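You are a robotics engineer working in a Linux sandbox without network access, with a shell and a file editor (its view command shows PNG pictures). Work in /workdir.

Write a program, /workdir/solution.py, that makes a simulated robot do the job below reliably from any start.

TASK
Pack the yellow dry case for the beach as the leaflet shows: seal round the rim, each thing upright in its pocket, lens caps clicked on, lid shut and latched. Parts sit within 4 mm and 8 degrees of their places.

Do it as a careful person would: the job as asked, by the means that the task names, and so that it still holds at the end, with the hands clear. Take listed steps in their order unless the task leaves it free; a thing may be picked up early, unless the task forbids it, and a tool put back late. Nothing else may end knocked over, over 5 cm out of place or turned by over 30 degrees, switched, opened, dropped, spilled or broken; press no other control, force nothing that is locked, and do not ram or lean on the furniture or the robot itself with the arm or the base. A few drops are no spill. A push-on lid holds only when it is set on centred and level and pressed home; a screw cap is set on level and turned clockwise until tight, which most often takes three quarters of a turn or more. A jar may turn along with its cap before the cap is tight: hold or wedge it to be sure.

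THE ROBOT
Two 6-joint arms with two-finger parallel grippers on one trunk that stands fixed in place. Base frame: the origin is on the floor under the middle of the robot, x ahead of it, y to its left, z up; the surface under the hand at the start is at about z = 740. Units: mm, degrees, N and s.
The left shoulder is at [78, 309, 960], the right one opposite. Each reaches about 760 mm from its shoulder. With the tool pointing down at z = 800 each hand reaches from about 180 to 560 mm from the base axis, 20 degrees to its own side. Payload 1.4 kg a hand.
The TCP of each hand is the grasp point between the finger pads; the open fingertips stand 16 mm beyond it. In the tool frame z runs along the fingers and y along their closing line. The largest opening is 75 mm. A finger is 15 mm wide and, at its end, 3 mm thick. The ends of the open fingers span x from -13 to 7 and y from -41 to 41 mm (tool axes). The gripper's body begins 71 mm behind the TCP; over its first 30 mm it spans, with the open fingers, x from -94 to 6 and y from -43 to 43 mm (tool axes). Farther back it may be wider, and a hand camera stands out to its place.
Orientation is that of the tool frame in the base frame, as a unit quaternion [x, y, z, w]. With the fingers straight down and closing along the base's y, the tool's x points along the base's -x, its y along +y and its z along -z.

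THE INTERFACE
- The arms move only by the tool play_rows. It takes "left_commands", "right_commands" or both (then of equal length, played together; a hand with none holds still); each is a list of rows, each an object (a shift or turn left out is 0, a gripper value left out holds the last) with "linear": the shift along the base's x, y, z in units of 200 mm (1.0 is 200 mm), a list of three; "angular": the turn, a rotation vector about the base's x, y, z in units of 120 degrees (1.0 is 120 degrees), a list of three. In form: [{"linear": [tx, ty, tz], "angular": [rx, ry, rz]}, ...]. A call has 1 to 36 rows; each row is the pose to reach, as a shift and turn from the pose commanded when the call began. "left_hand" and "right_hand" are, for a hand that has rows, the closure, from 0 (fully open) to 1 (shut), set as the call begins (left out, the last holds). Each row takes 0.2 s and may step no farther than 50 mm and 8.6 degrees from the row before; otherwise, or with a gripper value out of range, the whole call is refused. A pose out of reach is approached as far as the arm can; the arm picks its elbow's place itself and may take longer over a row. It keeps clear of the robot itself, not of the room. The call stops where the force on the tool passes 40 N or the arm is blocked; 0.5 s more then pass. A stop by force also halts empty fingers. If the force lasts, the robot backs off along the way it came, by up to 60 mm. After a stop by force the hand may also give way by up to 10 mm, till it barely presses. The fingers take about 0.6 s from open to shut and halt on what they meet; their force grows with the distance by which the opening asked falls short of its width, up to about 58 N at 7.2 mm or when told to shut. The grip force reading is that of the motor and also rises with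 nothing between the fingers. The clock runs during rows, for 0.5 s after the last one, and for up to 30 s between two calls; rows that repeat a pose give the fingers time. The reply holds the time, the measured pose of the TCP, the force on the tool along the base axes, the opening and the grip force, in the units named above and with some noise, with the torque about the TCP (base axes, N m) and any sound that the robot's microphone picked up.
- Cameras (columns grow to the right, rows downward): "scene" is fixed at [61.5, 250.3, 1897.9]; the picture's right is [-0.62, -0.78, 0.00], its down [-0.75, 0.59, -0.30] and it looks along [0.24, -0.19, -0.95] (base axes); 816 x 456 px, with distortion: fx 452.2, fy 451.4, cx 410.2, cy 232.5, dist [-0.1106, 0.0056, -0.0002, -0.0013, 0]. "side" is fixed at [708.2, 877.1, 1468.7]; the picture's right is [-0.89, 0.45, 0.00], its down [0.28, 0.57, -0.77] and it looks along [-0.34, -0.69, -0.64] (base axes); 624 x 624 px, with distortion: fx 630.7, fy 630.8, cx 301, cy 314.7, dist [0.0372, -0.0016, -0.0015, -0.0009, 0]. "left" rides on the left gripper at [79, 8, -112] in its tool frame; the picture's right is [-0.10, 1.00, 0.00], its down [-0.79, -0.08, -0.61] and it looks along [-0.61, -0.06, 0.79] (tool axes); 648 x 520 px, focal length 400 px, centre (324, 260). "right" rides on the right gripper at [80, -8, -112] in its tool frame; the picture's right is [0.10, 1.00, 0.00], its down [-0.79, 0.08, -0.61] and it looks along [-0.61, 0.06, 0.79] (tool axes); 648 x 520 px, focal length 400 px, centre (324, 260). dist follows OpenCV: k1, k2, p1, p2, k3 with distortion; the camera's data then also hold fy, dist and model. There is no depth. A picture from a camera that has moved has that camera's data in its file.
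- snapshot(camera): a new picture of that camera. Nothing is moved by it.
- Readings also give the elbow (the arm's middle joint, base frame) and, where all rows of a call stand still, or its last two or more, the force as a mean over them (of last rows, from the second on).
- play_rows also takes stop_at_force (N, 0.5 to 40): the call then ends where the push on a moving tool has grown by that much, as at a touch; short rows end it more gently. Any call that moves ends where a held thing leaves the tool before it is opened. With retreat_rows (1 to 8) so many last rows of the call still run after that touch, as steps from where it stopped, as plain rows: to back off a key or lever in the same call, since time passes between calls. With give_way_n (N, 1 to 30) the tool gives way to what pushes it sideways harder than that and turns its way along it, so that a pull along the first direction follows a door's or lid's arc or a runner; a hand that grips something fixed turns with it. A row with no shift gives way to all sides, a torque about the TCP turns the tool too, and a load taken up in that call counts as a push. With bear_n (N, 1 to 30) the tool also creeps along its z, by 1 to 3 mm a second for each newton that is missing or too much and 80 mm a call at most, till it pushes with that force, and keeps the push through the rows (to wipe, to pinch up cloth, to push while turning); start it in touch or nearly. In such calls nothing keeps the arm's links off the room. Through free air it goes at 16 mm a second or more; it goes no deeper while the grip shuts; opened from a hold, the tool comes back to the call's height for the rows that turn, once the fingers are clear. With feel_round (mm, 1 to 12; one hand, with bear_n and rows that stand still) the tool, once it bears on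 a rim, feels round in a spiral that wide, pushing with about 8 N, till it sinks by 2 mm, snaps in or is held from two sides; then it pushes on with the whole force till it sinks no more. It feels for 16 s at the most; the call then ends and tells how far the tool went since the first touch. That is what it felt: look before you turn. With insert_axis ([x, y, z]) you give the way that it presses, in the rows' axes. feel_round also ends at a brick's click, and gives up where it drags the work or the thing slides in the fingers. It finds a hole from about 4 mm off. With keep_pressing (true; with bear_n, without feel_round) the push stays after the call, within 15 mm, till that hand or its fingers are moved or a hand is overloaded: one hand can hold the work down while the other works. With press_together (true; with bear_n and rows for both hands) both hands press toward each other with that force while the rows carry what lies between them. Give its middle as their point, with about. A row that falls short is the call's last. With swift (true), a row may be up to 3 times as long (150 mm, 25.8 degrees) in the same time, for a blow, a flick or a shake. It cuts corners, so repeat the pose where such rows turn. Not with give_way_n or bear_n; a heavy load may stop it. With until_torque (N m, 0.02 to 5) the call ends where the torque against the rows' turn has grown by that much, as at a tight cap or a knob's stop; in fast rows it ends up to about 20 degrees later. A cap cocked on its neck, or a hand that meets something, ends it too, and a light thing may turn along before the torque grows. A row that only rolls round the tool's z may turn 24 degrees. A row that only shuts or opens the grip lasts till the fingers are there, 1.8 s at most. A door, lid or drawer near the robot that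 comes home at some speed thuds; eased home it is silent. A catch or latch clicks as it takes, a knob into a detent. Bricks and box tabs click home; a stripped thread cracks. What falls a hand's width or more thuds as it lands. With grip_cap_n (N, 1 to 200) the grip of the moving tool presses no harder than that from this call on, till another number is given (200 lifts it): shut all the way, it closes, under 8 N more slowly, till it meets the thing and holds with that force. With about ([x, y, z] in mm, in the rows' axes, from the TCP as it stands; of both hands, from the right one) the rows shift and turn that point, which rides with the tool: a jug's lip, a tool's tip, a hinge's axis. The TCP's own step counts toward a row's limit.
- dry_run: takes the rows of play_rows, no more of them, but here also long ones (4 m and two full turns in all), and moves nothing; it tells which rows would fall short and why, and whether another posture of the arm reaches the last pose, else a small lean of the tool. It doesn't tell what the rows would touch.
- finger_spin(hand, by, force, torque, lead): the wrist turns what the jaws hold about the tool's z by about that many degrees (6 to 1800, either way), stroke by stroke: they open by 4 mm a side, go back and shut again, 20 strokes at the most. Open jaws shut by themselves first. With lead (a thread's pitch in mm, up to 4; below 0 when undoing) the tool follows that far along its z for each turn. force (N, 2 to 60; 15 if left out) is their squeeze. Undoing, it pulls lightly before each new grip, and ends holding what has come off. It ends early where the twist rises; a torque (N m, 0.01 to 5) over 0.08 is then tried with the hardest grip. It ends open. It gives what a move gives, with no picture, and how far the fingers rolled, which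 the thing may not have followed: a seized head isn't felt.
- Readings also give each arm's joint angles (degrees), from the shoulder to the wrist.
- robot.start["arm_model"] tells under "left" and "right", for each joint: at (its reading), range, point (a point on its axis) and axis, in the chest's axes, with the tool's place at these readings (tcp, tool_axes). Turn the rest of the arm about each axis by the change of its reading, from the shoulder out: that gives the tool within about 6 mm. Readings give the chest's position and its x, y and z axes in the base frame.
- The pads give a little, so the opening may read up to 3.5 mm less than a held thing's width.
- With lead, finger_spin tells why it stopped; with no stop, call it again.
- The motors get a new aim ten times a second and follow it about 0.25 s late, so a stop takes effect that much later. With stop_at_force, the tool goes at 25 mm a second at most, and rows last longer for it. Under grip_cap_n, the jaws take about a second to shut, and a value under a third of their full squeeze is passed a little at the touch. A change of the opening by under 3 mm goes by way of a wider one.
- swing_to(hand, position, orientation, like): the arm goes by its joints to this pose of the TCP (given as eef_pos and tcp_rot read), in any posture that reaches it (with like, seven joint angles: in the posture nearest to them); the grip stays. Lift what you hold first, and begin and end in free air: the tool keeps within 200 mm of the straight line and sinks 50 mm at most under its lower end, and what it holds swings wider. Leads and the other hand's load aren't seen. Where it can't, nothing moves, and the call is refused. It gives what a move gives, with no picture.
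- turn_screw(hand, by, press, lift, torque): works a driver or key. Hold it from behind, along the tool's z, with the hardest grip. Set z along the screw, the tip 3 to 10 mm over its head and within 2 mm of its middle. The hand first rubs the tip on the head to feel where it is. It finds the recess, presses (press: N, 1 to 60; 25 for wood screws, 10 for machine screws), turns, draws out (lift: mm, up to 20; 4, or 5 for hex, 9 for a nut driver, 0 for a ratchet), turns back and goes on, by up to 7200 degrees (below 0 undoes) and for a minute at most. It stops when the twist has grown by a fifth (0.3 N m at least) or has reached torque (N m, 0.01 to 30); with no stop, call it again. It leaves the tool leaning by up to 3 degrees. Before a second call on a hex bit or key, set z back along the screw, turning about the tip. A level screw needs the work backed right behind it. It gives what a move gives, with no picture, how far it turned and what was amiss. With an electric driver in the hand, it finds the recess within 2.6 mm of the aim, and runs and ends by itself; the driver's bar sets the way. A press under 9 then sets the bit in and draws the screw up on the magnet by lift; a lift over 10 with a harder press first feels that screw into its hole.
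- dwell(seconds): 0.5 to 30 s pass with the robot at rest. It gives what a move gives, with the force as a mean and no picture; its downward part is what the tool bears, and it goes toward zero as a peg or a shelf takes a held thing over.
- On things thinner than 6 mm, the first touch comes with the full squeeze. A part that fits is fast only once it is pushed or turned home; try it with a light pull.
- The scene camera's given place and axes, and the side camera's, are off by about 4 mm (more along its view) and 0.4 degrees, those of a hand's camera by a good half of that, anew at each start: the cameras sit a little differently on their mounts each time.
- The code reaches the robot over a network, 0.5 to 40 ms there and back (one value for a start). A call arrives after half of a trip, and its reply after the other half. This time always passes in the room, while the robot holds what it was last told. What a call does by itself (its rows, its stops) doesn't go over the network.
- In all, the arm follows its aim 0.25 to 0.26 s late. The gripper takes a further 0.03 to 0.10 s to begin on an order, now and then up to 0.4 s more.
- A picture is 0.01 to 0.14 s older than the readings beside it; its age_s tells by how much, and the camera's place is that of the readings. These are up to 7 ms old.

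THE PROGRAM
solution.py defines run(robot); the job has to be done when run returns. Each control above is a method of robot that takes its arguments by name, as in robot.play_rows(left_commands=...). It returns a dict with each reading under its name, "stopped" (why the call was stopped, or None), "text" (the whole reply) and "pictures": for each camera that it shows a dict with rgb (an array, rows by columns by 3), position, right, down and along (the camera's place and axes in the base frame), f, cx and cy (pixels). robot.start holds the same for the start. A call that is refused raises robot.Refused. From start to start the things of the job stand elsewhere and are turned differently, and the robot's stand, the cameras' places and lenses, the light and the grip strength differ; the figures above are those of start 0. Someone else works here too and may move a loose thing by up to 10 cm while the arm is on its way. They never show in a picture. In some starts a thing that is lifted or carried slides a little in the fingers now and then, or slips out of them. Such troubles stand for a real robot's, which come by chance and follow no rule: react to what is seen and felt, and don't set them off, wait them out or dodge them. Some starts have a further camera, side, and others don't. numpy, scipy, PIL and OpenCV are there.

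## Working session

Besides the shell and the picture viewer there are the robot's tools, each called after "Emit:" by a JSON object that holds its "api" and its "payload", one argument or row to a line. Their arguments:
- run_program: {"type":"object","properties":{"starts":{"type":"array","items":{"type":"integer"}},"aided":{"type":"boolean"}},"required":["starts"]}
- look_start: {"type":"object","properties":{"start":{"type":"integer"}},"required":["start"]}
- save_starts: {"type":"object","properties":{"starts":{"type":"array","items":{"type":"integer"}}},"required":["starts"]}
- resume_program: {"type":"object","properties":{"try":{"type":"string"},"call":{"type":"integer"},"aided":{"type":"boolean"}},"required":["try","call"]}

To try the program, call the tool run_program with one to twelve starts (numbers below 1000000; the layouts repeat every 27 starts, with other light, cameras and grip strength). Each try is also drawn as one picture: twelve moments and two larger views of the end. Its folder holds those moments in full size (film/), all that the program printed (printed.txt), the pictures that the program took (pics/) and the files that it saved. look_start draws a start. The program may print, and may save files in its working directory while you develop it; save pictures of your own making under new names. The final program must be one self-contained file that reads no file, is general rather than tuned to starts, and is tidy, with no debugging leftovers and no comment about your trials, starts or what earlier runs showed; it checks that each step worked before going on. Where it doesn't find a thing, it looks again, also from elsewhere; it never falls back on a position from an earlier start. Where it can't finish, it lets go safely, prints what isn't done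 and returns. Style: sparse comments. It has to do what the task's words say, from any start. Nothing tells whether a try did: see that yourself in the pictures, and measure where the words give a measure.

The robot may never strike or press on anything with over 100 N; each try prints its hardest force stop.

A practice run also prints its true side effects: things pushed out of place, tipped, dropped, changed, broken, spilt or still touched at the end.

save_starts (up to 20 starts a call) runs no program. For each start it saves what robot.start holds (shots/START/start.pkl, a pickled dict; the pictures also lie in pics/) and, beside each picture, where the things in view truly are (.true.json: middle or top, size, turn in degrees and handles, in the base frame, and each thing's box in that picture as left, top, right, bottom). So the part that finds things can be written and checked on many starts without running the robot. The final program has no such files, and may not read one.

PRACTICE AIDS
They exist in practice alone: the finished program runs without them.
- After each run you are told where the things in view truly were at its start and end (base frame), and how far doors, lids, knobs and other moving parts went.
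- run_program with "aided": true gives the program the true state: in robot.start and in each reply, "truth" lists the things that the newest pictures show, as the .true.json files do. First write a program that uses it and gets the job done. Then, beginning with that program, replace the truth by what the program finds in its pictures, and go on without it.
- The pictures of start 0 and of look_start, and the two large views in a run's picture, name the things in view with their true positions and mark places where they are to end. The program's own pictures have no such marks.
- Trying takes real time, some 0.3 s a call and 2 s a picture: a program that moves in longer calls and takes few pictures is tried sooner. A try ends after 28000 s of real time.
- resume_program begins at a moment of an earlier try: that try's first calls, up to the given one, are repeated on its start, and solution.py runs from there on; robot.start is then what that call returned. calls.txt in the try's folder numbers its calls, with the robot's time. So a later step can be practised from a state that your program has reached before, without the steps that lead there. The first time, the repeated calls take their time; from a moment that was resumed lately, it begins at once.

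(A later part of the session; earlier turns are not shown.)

```bash
cd /workdir && cat src/d_vision.py
```

```text
# ---------------------------------------------------------------- seeing

def nominal_mount(hand):
    s = SIGN[hand]
    T = shift(79.53, -7.8 * s, -111.87 - 0.44 * s)
    axes = [[0.0974 * s, -0.787, -0.6092], [0.9952, 0.077 * s, 0.0597 * s], [0, -0.6121, 0.7908]]
    T[:3, :3] = Rotation.from_matrix(axes).as_matrix()
    return T


def camera_pose(picture):
    T = shift(*picture["position"])
    T[:3, :3] = Rotation.from_matrix(np.array([picture[k] for k in ("right", "down", "along")]).T).as_matrix()
    return T


TONES = np.array([[1 / 3, 1 / 3, 1 / 3], [1.6, -1.6, 0], [0, -1.6, 1.6]], np.float32)


def finger_planes(opening, grow):
    pieces = []
    for side in (-1, 1):
        for pair in zip(FINGER, FINGER[1:]):
            points = [(x, side * (opening / 2 + y), z) for z, edge, t in pair for x in (edge, 6) for y in (0, t)]
            pieces.append(ConvexHull(points).equations - [0, 0, 0, grow])
    return pieces + [ConvexHull(block(52, 26 + opening / 2, -75, -52, at=(-44, 0))).equations,
                     ConvexHull(block(52, 45, -120, -62, at=(-44, 0))).equations]


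def solid_planes(solid, grow=2.0):
    a = np.arange(0, 360, 30 if solid.is_round else 90) * RAD
    normals = np.vstack([np.c_[np.cos(a), np.sin(a), 0 * a], [(0, 0, 1), (0, 0, -1)]])
    reach = norm(normals * solid.half, axis=1) + grow
    return np.c_[normals, -reach] @ inv(solid.T)


def hidden(points, eye, bodies):
    """Which points lie behind one of the convex bodies, each given by its planes."""
    out = np.zeros(len(points), bool)
    for planes in bodies:
        rate = planes[:, :3] @ (points - eye).T
        t = -(planes @ np.r_[eye, 1])[:, None] / np.where(abs(rate) < 1e-9, 1e-9, rate)
        out |= np.where(rate < -1e-9, t, 0).max(0) < np.where(rate < -1e-9, 1, np.minimum(t, 1)).min(0)
    return out


class View:
    """A picture, balanced on the table's grey, with the camera's pose as best known."""

    def __init__(self, picture, T, mount=None, opening=0.0):
        self.picture, self.T, self.mount = picture, T, mount
        rgb = picture["rgb"].astype(np.float32)
        self.size = np.array(rgb.shape[1::-1])
        self.fingers = [] if mount is None else [planes @ mount for planes in finger_planes(opening, 1.5)]
        self.image = rgb / self.grey(rgb, opening)
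        self.tones = self.image @ TONES.T - np.float32([1, 0, 0])
        self.slopes = {}

    def grey(self, rgb, opening):
        if self.mount is None:
            x, y = np.mgrid[330:800:12, -400:650:12].reshape(2, -1)
            seed = pixels = self.sample(rgb, self.project(np.c_[x, y, TABLE_Z + 0 * x]))
        else:
            spots = [(6, s * (opening / 2 + 4), z) for s in (-1, 1) for z in range(-45, -15)]
            seed = self.sample(rgb, self.project(apply(self.T @ inv(self.mount), spots)))
            pixels = rgb[:260:4, ::4].reshape(-1, 3)
        grey = np.median(seed, 0) + 1
        for width in (0.12, 0.07, 0.05):
            tint = np.log((pixels + 1) / grey)
            off = abs(tint - tint.mean(1)[:, None]).max(1)
            neutral = pixels[off <= max(width, np.percentile(off, 10))]
            level = neutral.sum(1)
            grey = np.median(neutral[level >= np.percentile(level, 35)], 0) + 1
        return grey

    @staticmethod
    def sample(image, uv, method=cv2.INTER_LINEAR):
        grid = uv.astype(np.float32).reshape(len(uv), -1, 2)
        out = cv2.remap(image, grid, None, method, borderMode=cv2.BORDER_REPLICATE)
        return out.reshape(uv.shape[:-1] + image.shape[2:])

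    @property
    def eye(self):
        return self.T[:3, 3]

    def project(self, points):
        p = self.picture
        P = (np.asarray(points, float) - self.eye) @ self.T[:3, :3]
        depth = np.maximum(P[..., 2], 5)
        x, y = P[..., 0] / depth, P[..., 1] / depth
        if "dist" in p:
            k1, k2, p1, p2, k3 = p["dist"]
            r = np.minimum(x * x + y * y, 2.5)
            d = 1 + r * (k1 + r * (k2 + r * k3))
            x, y = x * d + 2 * p1 * x * y + p2 * (r + 2 * x * x), y * d + p1 * (r + 2 * y * y) + 2 * p2 * x * y
        return np.stack([x * p["f"] + p["cx"], y * p.get("fy", p["f"]) + p["cy"]], -1) - 0.5

    def sees(self, points, solids=()):
        uv = self.project(points)
        seen = ((uv > 4) & (uv < self.size - 5)).all(1)
        back = inv(self.T)
        bodies = [planes @ back for planes in self.fingers] + [solid_planes(s) for s in solids]
        seen[seen] = ~hidden(points[seen], self.eye, bodies)
        return seen

    def slope(self, blur):
        if blur not in self.slopes:
            soft = cv2.GaussianBlur(self.tones, (0, 0), blur)
            self.slopes[blur] = [cv2.Sobel(soft, -1, *order, scale=0.31 * blur) for order in ((1, 0), (0, 1))]
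        return self.slopes[blur]


def facing_parts(shape, T, eye):
    local_eye = apply(inv(T), eye)
    return [(apply(T, points), colour) for points, colour, side in shape.parts
            if side is None or (local_eye - points[0]) @ side > 0]


def search(view, shape, centre, radius, yaws, grain, rest=None, z=TABLE_Z, solids=(), ground=GREY):
    """Matches the painted shape against the picture, laid flat; gives (score, pose), best first."""
    rest = np.eye(4) if rest is None else rest
    level = z + 0.8 * max(apply(rest, block(*shape.size[:2] / 2, 0, shape.height))[:, 2])
    eye = view.eye

    def laid(points):
        return (eye[:2] + (points - eye)[:, :2] * ((eye[2] - level) / (eye[2] - points[:, 2:])) - centre) / grain

    drawings = [[(laid(points), colour) for points, colour in facing_parts(shape, flat(*centre, yaw, z) @ rest, eye)]
                for yaw in yaws]
    every = np.vstack([points for drawing in drawings for points, _ in drawing])
    low, high = np.floor(every.min(0)).astype(int) - 5, np.ceil(every.max(0)).astype(int) + 6
    if (high - low).max() > 400:
        return []
    n = int(radius / grain) + 1
    x, y = np.meshgrid(np.arange(low[0] - n, high[0] + n), np.arange(low[1] - n, high[1] + n))
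    grid = np.dstack([x * grain + centre[0], y * grain + centre[1], level + 0 * x])
    sparse = grid[::2, ::2]
    seen = view.sees(sparse.reshape(-1, 3), solids).reshape(sparse.shape[:2]).astype(np.float32)
    seen = cv2.resize(seen, x.shape[::-1], interpolation=cv2.INTER_NEAREST)
    base = TONES @ ground - [1, 0, 0]
    picture = (view.sample(view.tones, view.project(grid)) - base.astype(np.float32)) * seen[..., None]
    picture = cv2.GaussianBlur(picture, (0, 0), 0.7)
    power, light = (picture ** 2).sum(2), picture[..., 0].copy()

    def match(a, b):
        return cv2.matchTemplate(a, b, cv2.TM_CCORR)

    scores = []
    for drawing in drawings:
        canvas = np.zeros((*(3 * (high - low))[::-1], 4), np.float32)
        for points, colour in drawing:
            hull = cv2.convexHull(np.round(((points - low) * 3 + 1) * 8).astype(np.int32))
            cv2.fillConvexPoly(canvas, hull, [*(TONES @ (colour - ground)).tolist(), 1.0], shift=3)
        canvas = cv2.resize(canvas, tuple(high - low), interpolation=cv2.INTER_AREA)
        window = cv2.dilate((canvas[..., 3] > 0).astype(np.float32), np.ones((7, 7)))
        model = cv2.GaussianBlur(canvas[..., :3].copy(), (0, 0), 1.0)
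        model[..., 0] -= model[..., 0].sum() / window.sum() * 0.7
        model *= window[..., None]
        own = (model ** 2).sum(2)
        mean = match(light, window) / window.sum()
        shown = match(seen, own)
        common = match(picture, model) - 0.7 * mean * model[..., 0].sum()
        spread = match(power, window) - 0.91 * mean ** 2 * window.sum()
        scores.append(2 * common / (spread + 0.75 * shown + 0.25 * own.sum()))
    best, which = np.max(scores, 0), np.argmax(scores, 0)
    peaks = np.argwhere((best >= cv2.dilate(best, np.ones((7, 7)))) & (best > 0.25))
    found = [(float(best[i, j]), flat(centre[0] + (j - n) * grain, centre[1] + (i - n) * grain, yaws[which[i, j]], z)
              @ rest) for i, j in peaks]
    return sorted(found, key=lambda f: -f[0])[:6]


def yaws_for(shape, grain):
    step = np.clip(4.5 * grain / shape.size[:2].max() / RAD, 3, 20)
    return np.linspace(0, shape.turn, int(shape.turn / step) + 1, endpoint=False)


def sweep(view, shape, low, high, grain, cell, yaws=None, **options):
    """Searches a rectangle of the table, cell by cell, as perspective changes the shape's look."""
    yaws = yaws_for(shape, grain) if yaws is None else yaws
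    low, span = np.array(low, float), np.subtract(high, low)
    count = np.ceil(span / cell).astype(int)
    found = [f for index in np.ndindex(*count)
             for f in search(view, shape, low + (np.array(index) + 0.5) * span / count, (span / count).max() / 2 + grain,
                             yaws, grain, **options)]
    kept = []
    for score, T in sorted(found, key=lambda f: -f[0]):
        if (T[:2, 3] > low).all() and (T[:2, 3] < high).all() and all(norm(T[:2, 3] - K[:2, 3]) > 22 for _, K in kept):
            kept.append((score, T))
    return kept


# An edge sample is a row of: point, tangent, outward direction, change of colour going outward.
# A change of zero stands for any change.

def outline(view, shape, T, ground=GREY, spacing=4.0):
    """Edge samples, in the shape's frame, along the visible borders of its painted parts."""
    hulls = []
    for points, colour in facing_parts(shape, T, view.eye):
        uv = view.project(points)
        order = cv2.convexHull(uv.astype(np.float32), returnPoints=False)[:, 0]
        step = np.roll(uv[order], -1, 0) - uv[order]
        length = norm(step, axis=1) + 1e-9
        hulls.append((points[order], uv[order], step[:, ::-1] * [1, -1] / length[:, None], length, colour))
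    rows = [np.zeros((0, 12))]
    for k, (points, uv, normal, length, colour) in enumerate(hulls):
        if len(points) < 3:
            continue
        ends = np.cumsum(length)
        along = np.arange(spacing / 2, ends[-1], max(spacing, ends[-1] / 250))
        i = np.searchsorted(ends, along)
        tangent = np.roll(points, -1, 0)[i] - points[i]
        P = points[i] + tangent * (1 - (ends[i] - along) / length[i])[:, None]
        spot = view.project(P)
        beyond, keep = np.tile(np.array(ground, float), (len(P), 1)), np.ones(len(P), bool)
        for j, (_, other, other_normal, _, other_colour) in enumerate(hulls):
            probe = spot + normal[i] * np.reshape([1.5] if j < k else [-1.5, 0.5], (-1, 1, 1))
            inside = ((probe @ other_normal.T - (other * other_normal).sum(1)) < 0).all(2).any(0)
            if j < k:
                beyond[inside] = other_colour
            elif j > k:
                keep &= ~inside
        keep &= abs(beyond - colour).max(1) > 0.01
        outward = normal[i] @ view.T[:3, :2].T
        tangent /= norm(tangent, axis=1)[:, None] + 1e-9
        rows.append(np.c_[apply(inv(T), P), tangent @ T[:3, :3], outward @ T[:3, :3], beyond - colour][keep])
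    return np.vstack(rows)


def rectangle_edges(at, half, z, change, spacing=3.0, corner=1.5):
    rows = []
    for axis, side in itertools.product((0, 1), (-1, 1)):
        out, along = side * np.eye(3)[axis], np.eye(3)[1 - axis]
        span = max(half[1 - axis] - corner, 0)
        rows += [[*(np.r_[at, z] + out * half[axis] + along * t), *along, *out, *change]
                 for t in np.linspace(-span, span, int(2 * span / spacing) + 1)]
    return np.array(rows)


def circle_edges(at, r, z, change, spacing=3.0):
    return np.array([[at[0] + r * np.cos(a), at[1] + r * np.sin(a), z, -np.sin(a), np.cos(a), 0,
                      np.cos(a), np.sin(a), 0, *change] for a in np.arange(0, 2 * np.pi, spacing / r)])


def pocket_edges(name, x, y, z, change):
    shape = SHAPES[name]
    half = shape.size[:2] / 2 + (0.87, 0.57 if name == "card" else 0.87)
    if shape.is_round:
        return circle_edges((x, y), half[0], z, change)
    return rectangle_edges((x, y), half, z, change, *((1.2, 0.9) if name == "card" else ()))


def facing(eye, E):
    """How far outside of each edge the eye is, against its height above it."""
    return ((eye - E[:, :3]) * E[:, 6:9]).sum(1) / (eye[2] - E[:, 2])


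def case_edges(eye, filled):
    """Edge samples of the open case as seen from a point in its frame."""
    def crossing(E, z):
        return E[:, :2] + (eye - E[:, :3])[:, :2] * ((z - E[:, 2:3]) / (eye[2] - E[:, 2:3]))

    def over_lip(E):
        return (abs(crossing(E, LIP_Z)) < np.subtract(LIP, 2)).all(1)

    def plain(E):
        return (E[:, 7] < 0.5) & (abs(abs(E[:, 0]) - LATCH_X) > 32)

    rows, sealed = [], PLACES[0] in filled
    for place in POCKETS:
        if place not in filled:
            name, x, y, floor = place
            E = pocket_edges(name, x, y, FOAM_Z, np.subtract(FOAM, POCKET_DARK) * [1.1, 0.95, 0.85])
            rows.append(E[over_lip(E)])
            E = pocket_edges(name, x, y, floor + 0.5, np.subtract(POCKET_DARK, POCKET_FLOOR))[::2]
            off = (crossing(E, FOAM_Z) - (x, y)) / np.maximum(SHAPES[name].size[:2] / 2 - 2, 1e-3)
            rows.append(E[over_lip(E) & (norm(off, 2 if SHAPES[name].is_round else np.inf, axis=1) < 1)])
    E = rectangle_edges((0, 0), LIP, LIP_Z, np.subtract(YELLOW, FOAM), 5, 10)
    rows.append(E[facing(eye, E) > 0.03])
    E = rectangle_edges((0, 0), LIP, FOAM_Z, np.subtract(YELLOW, FOAM), 5, 10)
    rows.append(E[(facing(eye, E) < -0.2) & over_lip(E)])
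    E = rectangle_edges((0, 0), BODY, 7.1, np.subtract(FOAM, YELLOW), 7, 16)
    rows.append(E[(facing(eye, E) > 0.1) & plain(E) & ((abs(E[:, 1]) > 45) | (not sealed))])
    if sealed:
        E = rectangle_edges((0, 0), np.subtract(LIP_OUTER, 0.3), LIP_Z, np.subtract(TEAL, YELLOW), 5, 12)
        rows.append(E[facing(eye, E) < -0.05])
    else:
        E = rectangle_edges((0, 0), BODY, LEDGE_Z - 1.2, np.subtract(GREY, YELLOW), 7, 16)
        rows.append(E[(facing(eye, E) < -0.03) & (facing(eye, E) > -0.45) & plain(E)])
    return np.vstack(rows)


def shut_case_edges(eye):
    """The same for the shut case, whose clear lid pales what lies under it."""
    pale = np.subtract(GREY, YELLOW)
    E = rectangle_edges((0, 0), (135, 92), 57, 0.3 * pale, 5, 12)
    rows = [E[facing(eye, E) < 0]]
    for z, side in ((56, -1), (48, 1)):
        E = rectangle_edges((0, -103), (22, 7.6), z, pale, 1.2, 2.5)
        rows.append(E[(side * facing(eye, E) > 0) & (E[:, 7] < 0.5)])
    for z, side in ((48, -1), (LEDGE_Z, 1)):
        E = rectangle_edges((0, 0), (136, 93), z, side * np.subtract(YELLOW, TEAL), 5, 12)
        rows.append(E[(facing(eye, E) > 0.25) & (abs(E[:, 0]) > 95) & (abs(E[:, 1]) > 25)])
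    for name, x, y, z in PLACES:
        if "cap" in name:
            rows += [circle_edges((x, y), SHAPES[name].size[0] / 2 - inset, z + 13, np.full(3, change), 8)
                     for inset, change in ((4.9, -0.3), (7.3, 0.3))]
    return np.vstack(rows)


class Sight:
    """Edge samples as one view shows them, and how they move with the pose's free terms."""

    def __init__(self, view, edges, T, pivot, basis):
        self.view = view
        P = apply(T, edges[:, :3])
        self.uv = view.project(P)
        tangent, outward = (view.project(P + 0.1 * edges[:, k:k + 3] @ T[:3, :3].T) - self.uv for k in (3, 6))
        self.tangent = tangent / (norm(tangent, axis=1)[:, None] + 1e-12)
        self.normal = self.tangent[:, ::-1] * [1, -1]
        self.normal *= np.where((self.normal * outward).sum(1) < 0, -1, 1)[:, None]
        change = edges[:, 9:] @ TONES.T
        self.is_any = ~change.any(1)
        self.contrast = np.where(self.is_any, 0.15, norm(change, axis=1))
        self.change = (change / self.contrast[:, None]).astype(np.float32)
        self.flow = np.stack([view.project(apply(pivot @ exp6(b * 1e-3) @ inv(pivot), P)) - self.uv
                              for b in basis], -1) * 1e3
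        self.rate = (self.flow * self.normal[..., None]).sum(1)

    def strength(self, slopes, pick=slice(None)):
        """The part of the slopes of colour that goes the expected way."""
        either = np.sqrt(np.einsum("...i,...i", slopes, slopes))
        return np.where(self.is_any[pick, None], either, (slopes @ self.change[pick, :, None])[..., 0])

    def support(self, trials, blur):
        """How well the picture's slopes agree with the edges, for each trial step."""
        pick = slice(None, None, len(self.uv) // 110 + 1)
        uv = self.uv[pick, None] + (self.flow[pick] @ trials.T).transpose(0, 2, 1)
        gx, gy = (View.sample(g, uv, cv2.INTER_NEAREST) for g in self.view.slope(blur))
        nx, ny = self.normal[pick].T[..., None, None].astype(np.float32)
        across, along = self.strength(gx * nx + gy * ny, pick), self.strength(gx * ny - gy * nx, pick)
        faint = np.where(self.is_any[pick, None], 0.005, 0.02)
        return (across * abs(across) / (across ** 2 + along ** 2 + faint)).clip(-0.2).sum(0)

    def measure(self, reach):
        """Offset of the likeliest edge along each normal, and its weight."""
        k = np.arange(-reach - 1.5, reach + 1.51, 0.5)
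        line = self.uv[:, None] + k[:, None] * self.normal[:, None]
        profile = sum(View.sample(self.view.tones, line + a * self.tangent[:, None], cv2.INTER_CUBIC)
                      for a in (-1.2, 0, 1.2)) / 3
        slope = self.strength(profile[:, 4:] - profile[:, :-4])
        before, at, after, k = slope[:, :-2], slope[:, 1:-1], slope[:, 2:], k[3:-3]
        peak = np.maximum(at, 0) * (at > before) * (at >= after)
        best = np.arange(len(peak)), (np.sqrt(peak) * np.exp(-0.5 * (k / reach) ** 2)).argmax(1)
        fine = np.clip((before - after)[best] / ((before - 2 * at + after)[best] - 1e-6), -1, 1) / 4
        return k[best[1]] + fine, np.clip(peak[best] / (0.05 + 0.18 * self.contrast) - 0.15, 0, 1)


class Fit:
    """Fits a pose to edges in one or more views.

    Each source is (view, frame, edges); the model stands at frame @ T, and edges(view, frame @ T)
    gives its visible samples. T may shift and turn in the pivot's frame with the given spreads.
    """

    def __init__(self, sources, T, spread, pivot=None):
        self.sources, self.start, self.pivot = sources, T, T if pivot is None else pivot
        self.basis = np.diag(np.array(spread, float))
        self.T, self.quality, self.count, self.step, self.information = T, 0.0, 0, np.zeros(6), np.eye(6)
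        sights = self.sights(self.step)
        if sum(len(s.uv) for s in sights) < 12:
            return
        results = [self.polish(step) for step in self.explore(sights)]
        _, self.quality, self.count, self.step, self.information = max(results, key=lambda r: r[0])
        self.T = self.pose(self.step)

    def pose(self, step):
        return self.pivot @ exp6(step @ self.basis) @ inv(self.pivot) @ self.start

    @property
    def covariance(self):
        return self.basis @ inv(self.information) @ self.basis

    def sights(self, step):
        T = self.pose(step)
        pivot = T @ inv(self.start) @ self.pivot
        seen = [(view, edges(view, frame @ T), frame) for view, frame, edges in self.sources]
        return [Sight(view, E, frame @ T, frame @ pivot, self.basis) for view, E, frame in seen if len(E)]

    def explore(self, sights):
        """Random search from coarse to fine; gives up to three different promising steps."""
        rng = np.random.default_rng(0)
        rate = np.vstack([s.rate for s in sights])
        metric = rate.T @ rate / len(rate)
        reach = np.sqrt(np.trace(metric))
        trials = np.vstack([np.zeros(6), rng.normal(size=(4000 if reach > 8 else 1200, 6)) * 1.15])
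        for blur in (6.0, 4.0, 2.5, 2.5, 1.5, 1.5):
            if blur > max(reach / 2.5, 1.5):
                continue
            score = sum(s.support(trials, blur) for s in sights) - 0.25 * (trials ** 2).sum(1)
            elite = []
            for step in trials[np.argsort(-score)[:150]]:
                if len(elite) < 8 and all((step - e) @ metric @ (step - e) > blur ** 2 for e in elite):
                    elite.append(step)
            scatter = np.linalg.cholesky(inv(metric / (0.45 * blur) ** 2 + 2 * np.eye(6)))
            trials = np.vstack([elite, np.repeat(elite, 150, 0) + rng.normal(size=(150 * len(elite), 6)) @ scatter.T])
        return elite[:3]

    def polish(self, step):
        result = (-np.inf, 0.0, 0, step, np.eye(6))
        for reach in (6, 4, 3):
            sights = self.sights(step)
            if not sights:
                break
            rate = np.vstack([s.rate for s in sights])
            offset, weight = np.hstack([s.measure(reach) for s in sights])
            move = np.zeros(6)
            for scale in (0.6, 0.45, 0.3, 0.3):
                w = 0.7 * weight / (1 + ((offset - rate @ move) / (scale * reach)) ** 2) ** 2
                information = rate.T @ (rate * w[:, None]) + np.eye(6)
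                move = np.linalg.solve(information, rate.T @ (w * offset) - step)
            step = step + move
            agree = weight * np.exp(-0.5 * (offset - rate @ move) ** 2)
            result = (agree.sum() - 0.3 * len(agree) - 0.4 * step @ step, agree.sum() / max(len(agree), 20),
                      len(agree), step, information)
        return result


def shape_source(view, shape, solids=(), frame=None, ground=GREY):
    """With no ground given, any change of colour counts as an edge."""
    def edges(view, T):
        E = outline(view, shape, T, ground or GREY)
        if ground is None or shape.is_pale:
            E[:, 9:] = 0
        return E[view.sees(apply(T, E[:, :3]), solids)]
    return view, np.eye(4) if frame is None else frame, edges


def case_source(view, filled=(), solids=(), is_shut=False):
    def edges(view, T):
        eye = apply(inv(T), view.eye)
        E = shut_case_edges(eye) if is_shut else case_edges(eye, filled)
        return E[view.sees(apply(T, E[:, :3]), solids)]
    return view, np.eye(4), edges


def finger_source(view, opening):
    border = np.array([(-44.7, 1.8, -28.4), (-12.7, -0.1, 7.8), (-2.7, 0.2, 17.3),
                       (5.6, 2.8, 15.4), (5.9, 7.5, -11.8), (6, 17.9, -37)]) + (0.8, opening / 2, 0)
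    rows = []
    for side, (k, count) in itertools.product((-1, 1), ((0, 16), (1, 9), (3, 14), (4, 20))):
        a, b = border[k:k + 2] * (1, side, 1)
        rows += [[*(a + (b - a) * t), *(b - a) / norm(b - a), 0, side * np.sign(k - 2), 0, 0.6, 0.6, 0.6]
                 for t in np.linspace(0.1, 0.9, count)]
    return view, view.T @ inv(view.mount), lambda *_: np.array(rows)
```

```bash
cd /workdir && cat src/f_world.py
```

```text
# ---------------------------------------------------------------- what is where

class Thing:
    def __init__(self, name, T):
        self.name, self.T, self.shape, self.is_sure = name, T, SHAPES[name], True
        self.failed_grips = []

    @property
    def centre(self):
        return apply(self.T, (0, 0, self.shape.height / 2))

    def misgivings(self, poses):
        """A cost for tool poses that are turned much like one that failed."""
        return sum(2 * np.exp(3 * ((poses * T)[..., :3, :3].sum((-1, -2)) - 3)) for T in self.failed_grips)

    def solids(self, margin=0.0):
        if self.name == "seal":
            return [Solid(self.T @ shift(*at), (-a, -b, 0), (a, b, 12), margin=margin) for a, b, at in SEAL_BARS]
        a, b, height = self.shape.size / (2, 2, 1)
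        return [Solid(self.T, (-a, -b, 0), (a, b, height), self.shape.is_round, margin)]

    def balls(self, T):
        """Points on the thing's edges if it stood at T, as balls."""
        a, b, height = self.shape.size / (2, 2, 1)
        if self.name == "seal":
            rims = [rectangle_edges((0, 0), half, 0, GREY, spacing, 0) for half, spacing in (((136, 93), 12), ((a, 8), 400))]
        elif self.shape.is_round:
            rims = [circle_edges((0, 0), a, z, GREY, 12) for z in (0, height)]
        else:
            rims = [rectangle_edges((0, 0), (a, b), z, GREY, min(12, 2 * a), 0) for z in (0, height)]
        points = apply(T, np.vstack(rims)[:, :3])
        return np.c_[points, np.zeros(len(points))]


def lid_solids(T):
    return [Solid(T, (-134, -91, LID_TOP - 4), (134, 91, LID_TOP)), Solid(T, (-22, -111, 48), (22, -90, 56)),
            *[Solid(T @ shift(side * LATCH_X), (-15, -101, 48), (15, -90, 54)) for side in (-1, 1)],
            *[Solid(T @ shift(*at), (1 - a, 1 - b, 47), (a - 1, b - 1, LID_TOP - 2)) for a, b, at in SEAL_BARS[:4]]]


def latch_solids(T):
    return [Solid(T, (-15, -8, 0), (15, -2, 56)), Solid(T, (-15, -8, 0), (15, 5, 40))]


def tray_solids(T):
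    (a, b), (c, d) = LIP, LIP_OUTER
    solids = [Solid(T, (-BODY[0], -BODY[1], 0), (*BODY, FOAM_Z)), Solid(T, (-100, 96, 20), (100, 108, 54))]
    for S in (T, T @ rot(2, 180)):
        solids += [Solid(S, (a, -d, 0), (c, d, LIP_Z)), Solid(S, (-c, b, 0), (c, d, LIP_Z))]
    return solids + [Solid(T @ shift(side * LATCH_X), (-22, -108, 12), (22, -94, 30)) for side in (-1, 1)]


def park_pose(hand, turn=0):
    return fk(hand, (-SIGN[hand] * turn, -52, 115, 80, 0, 0))


class World:
    """Keeps the places of everything, and calibrates the arms by what they see."""

    def __init__(self, robot):
        self.robot, self.state = robot, dict(robot.start)
        self.arms = [Arm(robot, hand, self.state) for hand in HANDS]
        self.case = self.leaflet = self.scene = None
        self.scene_error = np.eye(4)
        self.loose, self.filled = [], []
        self.lid, self.latches = LID_OPEN, {-1: LATCH_OPEN, 1: LATCH_OPEN}
        self.wall_y, self.front_x = -520.0, 320.0
        spread = [1.6, 1.2, 1.4, 4, 3, 4, 0.03, 0.08, 0.5]
        self.covariance = np.diag(np.square(spread * 2 + [7, 7, 1.5]))

    # ---- obstacles

    def other(self, arm):
        return self.arms[arm is self.arms[0]]

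    def packed(self):
        return [Thing(name, self.case @ shift(x, y, z)) for name, x, y, z in self.filled]

    def room_solids(self):
        base = np.eye(4)
        solids = [Solid(base, (-999, -1500, 0), (1500, 1500, TABLE_Z)),
                  Solid(base, (-200, -420, 793), (161, 420, 853), margin=4), Solid(base, (-70, -40, 0), (10, 40, 1400)),
                  Solid(base, (-999, -1500, 0), (1500, self.wall_y, 1400))]
        if self.leaflet is not None:
            solids.append(Solid(self.leaflet @ LEAFLET_LEAN, (-212, 0, 0), (212, 4, 298), margin=10))
        return solids

    def case_solids(self, lid=True, latches=(-1, 1)):
        if self.case is None:
            return []
        solids = tray_solids(self.case) + [s for thing in self.packed() for s in thing.solids()]
        solids += [s for side in latches for s in latch_solids(self.case @ latch_frame(side, self.latches[side]))]
        return solids + lid_solids(self.case @ lid_frame(self.lid)) * lid

    def fixtures(self, but=(), **parts):
        """Everything that stands about, except the given things."""
        return self.room_solids() + self.case_solids(**parts) + [
            s for thing in self.loose if thing not in but for s in thing.solids(1.5 * (thing.name != "stand"))]

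    def solids(self, arm=None, but=(), **parts):
        """The same with the other arm."""
        return self.fixtures(but, **parts) + [
            s for a in self.arms if a is not arm for s in arm_solids(a.hand, ik(a.hand, a.pose))]

    def sunk(self, thing):
        """How deep the thing's foot stands in a slot or pocket."""
        holders = tray_solids(self.case)[:1] + [t.solids()[0] for t in self.loose if t.name == "stand"]
        foot = thing.T[:3, 3]
        return max([0] + [s.T[2, 3] + s.half[2] - foot[2] for s in holders if s.distance(foot) < -1])

    def screens(self, arm=None, but=()):
        """What blocks the view; the lid is clear."""
        return self.solids(arm, but, lid=False)[1:]

    # ---- calibration

    def correct(self, arm, view, fit):
        """Kalman update of the joint errors and the case's place. Gives the case's pose as this view shows it."""
        seen = arm.mount @ inv(view.T) @ fit.T
        x = prior = np.r_[self.arms[0].errors, self.arms[1].errors, self.case[:2, 3], yaw_of(self.case)]
        own = slice(0, 9) if arm is self.arms[0] else slice(9, 18)

        def misfit(x):
            return log6(inv(flat(*x[18:])) @ arm.true(view.read, x[own]) @ seen)

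        noise = 3 * fit.covariance + np.diag(np.square([1.1, 1.1, 0.9, 0.2, 0.2, 0.2]))
        P = self.covariance + np.diag(np.square(([0.015] * 6 + [0] * 3) * 2 + [0.15, 0.15, 0.05]))
        for k in range(3):
            r = misfit(x)
            H = np.array([misfit(x + 0.01 * e) - r for e in np.eye(21)]).T * 100
            if k == 0 and r @ np.linalg.solve(H @ P @ H.T + noise, r) > 45:
                NOTE("case moved", r=r)
                P += np.diag(np.square([0] * 18 + [50, 50, 20]))
            K = P @ H.T @ inv(H @ P @ H.T + noise)
            x = prior - K @ (r + H @ (prior - x))
        self.covariance = P - K @ H @ P
        self.arms[0].errors, self.arms[1].errors, self.case = x[:9], x[9:18], flat(*x[18:])
        view.T = arm.true(view.read) @ arm.mount
        return arm.true(view.read) @ seen

    def fit_mount(self, arm, view):
        fit = Fit([finger_source(view, arm.opening)], np.eye(4), (1.4, 1.4, 2.5, 0.2, 0.2, 0.2), arm.mount)
        if fit.quality > 0.5:
            arm.mount = inv(fit.T) @ arm.mount
        return fit.quality > 0.5

    def fit_case(self, view, extra=(), but=(), doubt=1.0):
        """Edge fit of the case, widening the search if need be; None if it is not seen."""
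        things = self.loose + self.packed() * bool(self.lid)
        screens = [s for thing in things if thing not in but for s in thing.solids()] + list(extra)
        source = case_source(view, self.filled, screens + self.room_solids()[1:2], not self.lid)
        spread = np.array([1.5, 1.5, 1.2, 0.3, 0.3, 0.5])
        fit = Fit([source], self.case, spread * doubt)
        if fit.quality < 0.62:
            yaws = yaw_of(self.case) + np.arange(-24, 25, 3)
            starts = [self.case]
            for _, T in search(view, CASE, self.case[:2, 3], 125, yaws, 4, solids=screens)[:1]:
                # Either the case has shifted, or the camera points another way than is read.
                a, b = (apply(C, (0, 0, FOAM_Z)) - view.eye for C in (self.case, T))
                swivel = exp6(np.r_[0, 0, 0, np.cross(a, b) / (a @ b) / RAD]) @ rot(2, yaw_of(inv(self.case) @ T))
                starts += [T, shift(*view.eye) @ swivel @ shift(*-view.eye) @ self.case][:2 if doubt > 3 else 1]
            wide = [Fit([source], T, spread * [3, 3, doubt, doubt, doubt, 3]) for T in starts]
            fit = max([fit] + [f for f in wide if f.count > 70], key=lambda f: f.quality + 0.08 * (f is fit))
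        NOTE("case", fit=fit, d=log6(inv(self.case) @ fit.T))
        return fit if fit.quality > 0.5 and fit.count > 30 else None

    def view_case(self, point, arm=None):
        """Takes a fresh fix of the case, looking at a point of it. Gives the view and the case's pose in it."""
        for attempt in range(3):
            arm, view = self.look_at(apply(self.case, point), 270 + 40 * attempt, variety=0.13 * attempt, arm=arm)
            fit = self.fit_case(view, doubt=1.5)
            if fit:
                return view, self.correct(arm, view, fit)
        raise Setback("the %s case is not to be seen" % ("open" if self.lid else "shut"))

    def calibrate(self, arm):
        """Looks at the case from postures that differ as much as possible."""
        if not self.fit_mount(arm, arm.view_of(self.robot.start["pictures"][arm.hand])):
            self.fit_mount(arm, arm.look())
        used, good = [], 0
        while good < 5:
            if len(used) == 10:
                raise Setback("the %s camera does not find the case" % arm.hand)
            distance, room = ((340, 50), (290, 40), (250, 30))[min(good, 2)]
            poses = self.vantages(arm, apply(self.case, (0, 0, FOAM_Z)), (distance, distance + 60), room)
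            q = ik(arm.hand, poses) * [3, 2, 2, 1.5, 1.5, 1]
            k = norm(q[:, None] - used, axis=2).min(1).argmax() if used else 0
            used.append(q[k])
            arm.travel(poses[k], self.solids(arm), 75)
            view = arm.look()
            fit = self.fit_case(view, doubt=(6, 3.5, 2.5, 2, 2)[good])
            if fit:
                self.correct(arm, view, fit)
                good += 1

    # ---- looking

    def vantages(self, arm, point, distances, room=20, but=(), steepest=42):
        """Clear poses whose camera looks at the point, the most downward views first."""
        eye, ray = arm.mount[:3, 3], arm.mount[:3, :3] @ (0, -0.28, 0.96)
        away = point - shoulder(arm.hand)
        heading = np.arctan2(away[1], away[0]) / RAD
        yaw, lean, side = np.mgrid[-100:101:20, -15:61:7.5, -20:21:20].reshape(3, -1)
        turns = rot(2, heading) @ rot(1, -lean) @ rot(0, side) @ rot(2, yaw) @ rot(1, 180)
        poses = np.vstack([shift(*point) @ turns @ shift(*-(eye + d * ray)) for d in distances])
        slant = np.arccos(-poses[:, 2, :3] @ ray) / RAD
        keep = (arm.slack(poses) > 7) & (slant < steepest)
        poses = poses[keep][np.argsort(slant[keep] + 0.12 * abs(ik(arm.hand, poses[keep])[:, 5]))]
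        poses = poses[arm_clearance(arm.hand, ik(arm.hand, poses), 75, self.solids(arm), enough=room + 1.0) > room]
        eyes = (poses @ arm.mount)[:, :3, 3]
        walls = [solid_planes(s, 6) for s in self.solids(arm, but)[1:] if s.distance(point) > 12]
        open_view = ~hidden(eyes, point, walls)
        if not open_view.any() and steepest < 60:
            return self.vantages(arm, point, [*distances, max(distances) + 80], room, but, steepest + 10)
        if not len(poses):
            raise Setback("nowhere to look from")
        return poses[open_view] if open_view.any() else poses

    def park(self, arm, turn=0):
        if norm(gap(arm.pose, park_pose(arm.hand, turn))) > 25:
            arm.travel(park_pose(arm.hand, turn), self.solids(arm))

    def view_scene(self, rank=0):
        """A picture from above, with the arms where they hide least (or second least, and so on)."""
        x, y = np.mgrid[200:720:25, -450:700:25].reshape(2, -1)
        eye = np.array(self.robot.start["pictures"]["scene"]["position"])
        for arm in self.arms:
            def cover(turn):
                bodies = [solid_planes(s) for s in arm_solids(arm.hand, ik(arm.hand, park_pose(arm.hand, turn)))]
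                return hidden(np.c_[x, y, TABLE_Z + 0 * x], eye, bodies).sum()
            self.park(arm, sorted((0, 25, 50), key=cover)[rank % 3])
        picture = self.robot.snapshot(camera="scene")["pictures"]["scene"]
        self.scene = View(picture, self.scene_error @ camera_pose(picture))
        return self.scene

    def find_furniture(self):
        for attempt in range(3):
            view = self.view_scene(-attempt)
            screens = self.screens()
            found = sweep(view, CASE, (250, -350), (720, 550), 7, 330, solids=screens)
            if found and found[0][0] > 0.5:
                break
        else:
            raise Setback("the case is not to be seen")
        self.case = Fit([case_source(view, solids=screens)], found[0][1], (5, 5, 0, 0, 0, 2.5)).T
        found = sweep(view, LEAFLET, (480, -520), (900, 520), 9, 180, np.arange(-112, -66, 4), solids=screens)
        if found and found[0][0] > 0.5:
            self.leaflet = Fit([shape_source(view, LEAFLET, screens)], found[0][1], (8, 8, 0, 0, 0, 2)).T

    def spot(self, view, thing, radius=0, arm=None):
        """The thing's pose in this view, at most so far from where it was; None if it is not there."""
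        shape, stand = thing.shape, self.find("stand")
        but = [thing] + [t for t in self.loose if thing is stand and t.name == "phone"]
        screens = [s for s in self.screens(arm, but) if s.distance(thing.centre) < radius + 330]
        sunk = self.sunk(thing)
        floor = thing.T[2, 3] if sunk else TABLE_Z
        ground = GREY if not sunk else WOOD if stand and norm(stand.centre - thing.centre) < 70 else FOAM
        grain = max(shape.size.max() / 90, norm(thing.centre - view.eye) / 170)

        def refined(T):
            level = flat(*T[:2, 3], yaw_of(T), floor)
            spread = (2, 2, 1.2, 5 if sunk else 0.3, 0.3, 0 if shape.is_round and lean_of(T) < 45 else 250 / shape.size.max())
            return Fit([shape_source(view, shape, screens, ground=ground)], T, spread, level)

        yaws = yaws_for(shape, grain) if radius and not sunk else [yaw_of(thing.T)]
        found = search(view, shape, thing.T[:2, 3], max(radius, 10), yaws, grain, None, floor, screens, ground)
        found = [f for f in found if f[0] > 0.42 and (sunk or self.is_vacant(thing, f[1]))][:3]
        if not radius and not any(score > 0.6 for score, _ in found):
            found.append((0.55, thing.T))
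        fits = [(score + fit.quality, fit) for score, T in found for fit in [refined(T)]]
        merit, fit = max(fits, key=lambda f: f[0], default=(0, None))
        NOTE("spot", name=thing.name, radius=radius, merit=round(merit, 2), fit=fit)
        return fit if merit > 1.22 and fit.quality > 0.45 else None

    def is_vacant(self, thing, T):
        """Whether the thing could stand at T without running into another."""
        but = [t for t in self.loose if t is thing or not t.is_sure or (thing.name == "stand" and self.sunk(t))]
        balls = thing.balls(T)
        if thing.name != "seal":
            balls = np.vstack([balls, balls.mean(0)])
            balls[:, 2] = TABLE_Z + 7
        return clearance(balls[None], self.fixtures(but, lid=False)[4:])[0] > -5

    def find(self, name):
        return next((thing for thing in self.loose if thing.name == name), None)

    def put(self, thing, T):
        """Takes note of a new pose; what stands in the stand goes with it."""
        for rider in [t for t in self.loose if thing.name == "stand" and norm(t.centre - thing.centre) < 70 and self.sunk(t)]:
            rider.T = T @ inv(thing.T) @ rider.T
        thing.T, thing.is_sure = T, True
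        self.front_x = min(self.front_x, T[0, 3])
        self.wall_y = min(self.wall_y, T[1, 3] - 235)

    def check_others(self, view, arm, but=None):
        """Follows the things that are in plain view, in case one has been moved."""
        for thing in self.loose:
            middle = thing.centre - view.eye
            if thing is but or self.sunk(thing) or lean_of(thing.T) > 20 or norm(middle) > 480 or middle[2] > -0.5 * norm(middle):
                continue
            riders = [t for t in self.loose if self.sunk(t)] * (thing.name == "stand")
            if view.sees(thing.balls(thing.T)[:, :3] + UP, self.screens(arm, [thing] + riders)).mean() > 0.8:
                fit = thing.is_sure and self.spot(view, thing, 0, arm)
                fit = fit or self.spot(view, thing, 115 if thing.is_sure else 25, arm)
                if fit:
                    self.put(thing, flat(*fit.T[:2, 3], yaw_of(fit.T)))

    def look_at(self, point, distance, but=(), variety=0.0, arm=None):
        arm = arm or min(self.arms, key=lambda a: norm(point - shoulder(a.hand)))
        self.park(self.other(arm))
        poses = self.vantages(arm, point, (distance, distance + 50), but=but)
        arm.travel(poses[int(variety % 1 * len(poses))], self.solids(arm), 75)
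        return arm, arm.look()

    def leads(self, view, thing, rests=None):
        """Likely poses of the thing anywhere in the scene picture."""
        big = thing.shape.size[0] > 150
        but = [t for t in self.loose if t is thing or not t.is_sure or (big and self.sunk(t))]
        screens = self.screens(but=but)
        found = [f for rest in rests or [None]
                 for f in sweep(view, thing.shape, (170, -560), (860, 920), 5 if big else 3.2, 370, rest=rest, solids=screens)[:10]]
        return [f for f in sorted(found, key=lambda f: -f[0]) if self.is_vacant(thing, f[1])]

    def blind_spots(self, count):
        """Middles of the largest patches near the things that the scene camera does not see."""
        x, y = np.mgrid[190:760:20, -500:850:20].reshape(2, -1)
        points = np.c_[x, y, TABLE_Z + 8 + 0 * x]
        points = points[clearance(np.c_[points, 0 * x][:, None], self.fixtures()[1:]) > 20]
        points = points[~self.scene.sees(points, self.screens())]
        weight = sum(np.exp(-norm(points - thing.centre, axis=1) / 100) for thing in self.loose) + np.full(len(points), 0.02)
        near, spots = norm(points[:, None] - points, axis=2) < 110, []
        while len(spots) < count and weight.any():
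            k = (near @ weight).argmax()
            spots.append(flat(max(points[k, 0], 240), points[k, 1]))
            weight[near[k]] = 0
        return spots

    def seek(self, thing, rests=None):
        """Looks for a thing where it was, then wherever the scene camera suggests, then all over the table."""
        last = thing.T
        distance = 400 if thing.name == "seal" else 300

        def places():
            if last is not None:
                yield from ((last, 125), (last, 125))
            leads = self.leads(self.view_scene(), thing, rests)[:4]
            yield from ((T, 90) for score, T in leads if score > 0.55)
            yield from ((T, 130) for T in self.blind_spots(3))
            yield from ((T, 90) for _, T in self.leads(self.view_scene(-1), thing, rests)[:3])
            yield from ((flat(x, y), 130) for x in (280, 470, 650) for y in range(-420, 800, 200))

        for k, (thing.T, radius) in enumerate(places()):
            try:
                arm, view = self.look_at(thing.centre, distance, [thing], 0.62 * k)
            except Setback:
                continue
            fit = self.spot(view, thing, radius, arm)
            if fit:
                thing.T = thing.T if last is None else last
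                self.put(thing, fit.T)
                self.check_others(view, arm, thing)
                return
        thing.T = thing.T if last is None else last
        raise Setback("the %s is not to be found" % thing.name)

    def survey(self):
        self.find_furniture()
        names = ["stand"] + [place[0] for place in PLACES if SHAPES[place[0]].turn != 360]
        found = sorted(((score + (name in names[:2]), name, T) for name in set(names)
                        for score, T in self.leads(self.scene, Thing(name, None))), key=lambda f: -f[0])
        for _, name, T in found:
            if name in names and self.is_vacant(Thing(name, T), T):
                names.remove(name)
                self.loose.append(Thing(name, T))
        before = self.case
        for arm in self.arms:
            self.park(self.other(arm))
            self.calibrate(arm)
        self.scene_error = self.case @ inv(before)
        if self.leaflet is not None:
            self.leaflet = self.scene_error @ self.leaflet
        for thing in self.loose:
            thing.T, thing.is_sure = self.scene_error @ thing.T, False
        doubtful = sorted(self.loose, key=lambda t: (t.name != "stand", t.T[1, 3]))
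        for thing in doubtful:
            if not thing.is_sure:
                arm, view = self.look_at(thing.centre, 400 if thing.name == "seal" else 330, [thing])
                fit = self.spot(view, thing, 25, arm)
                if fit:
                    self.put(thing, flat(*fit.T[:2, 3], yaw_of(fit.T)))
                    self.fill_stand(thing)
                self.check_others(view, arm, thing)
        self.loose = [thing for thing in self.loose if thing.is_sure]
        for thing in [t for t in doubtful if not t.is_sure] + [Thing(name, None) for name in names]:
            self.seek(thing)
            self.loose.append(thing)
            self.fill_stand(thing)

    def fill_stand(self, thing):
        if thing.name == "stand":
            self.loose += [Thing(name, thing.T @ shift(x, y, STAND_FLOOR_Z)) for name, x, y in STAND_SLOTS]
```

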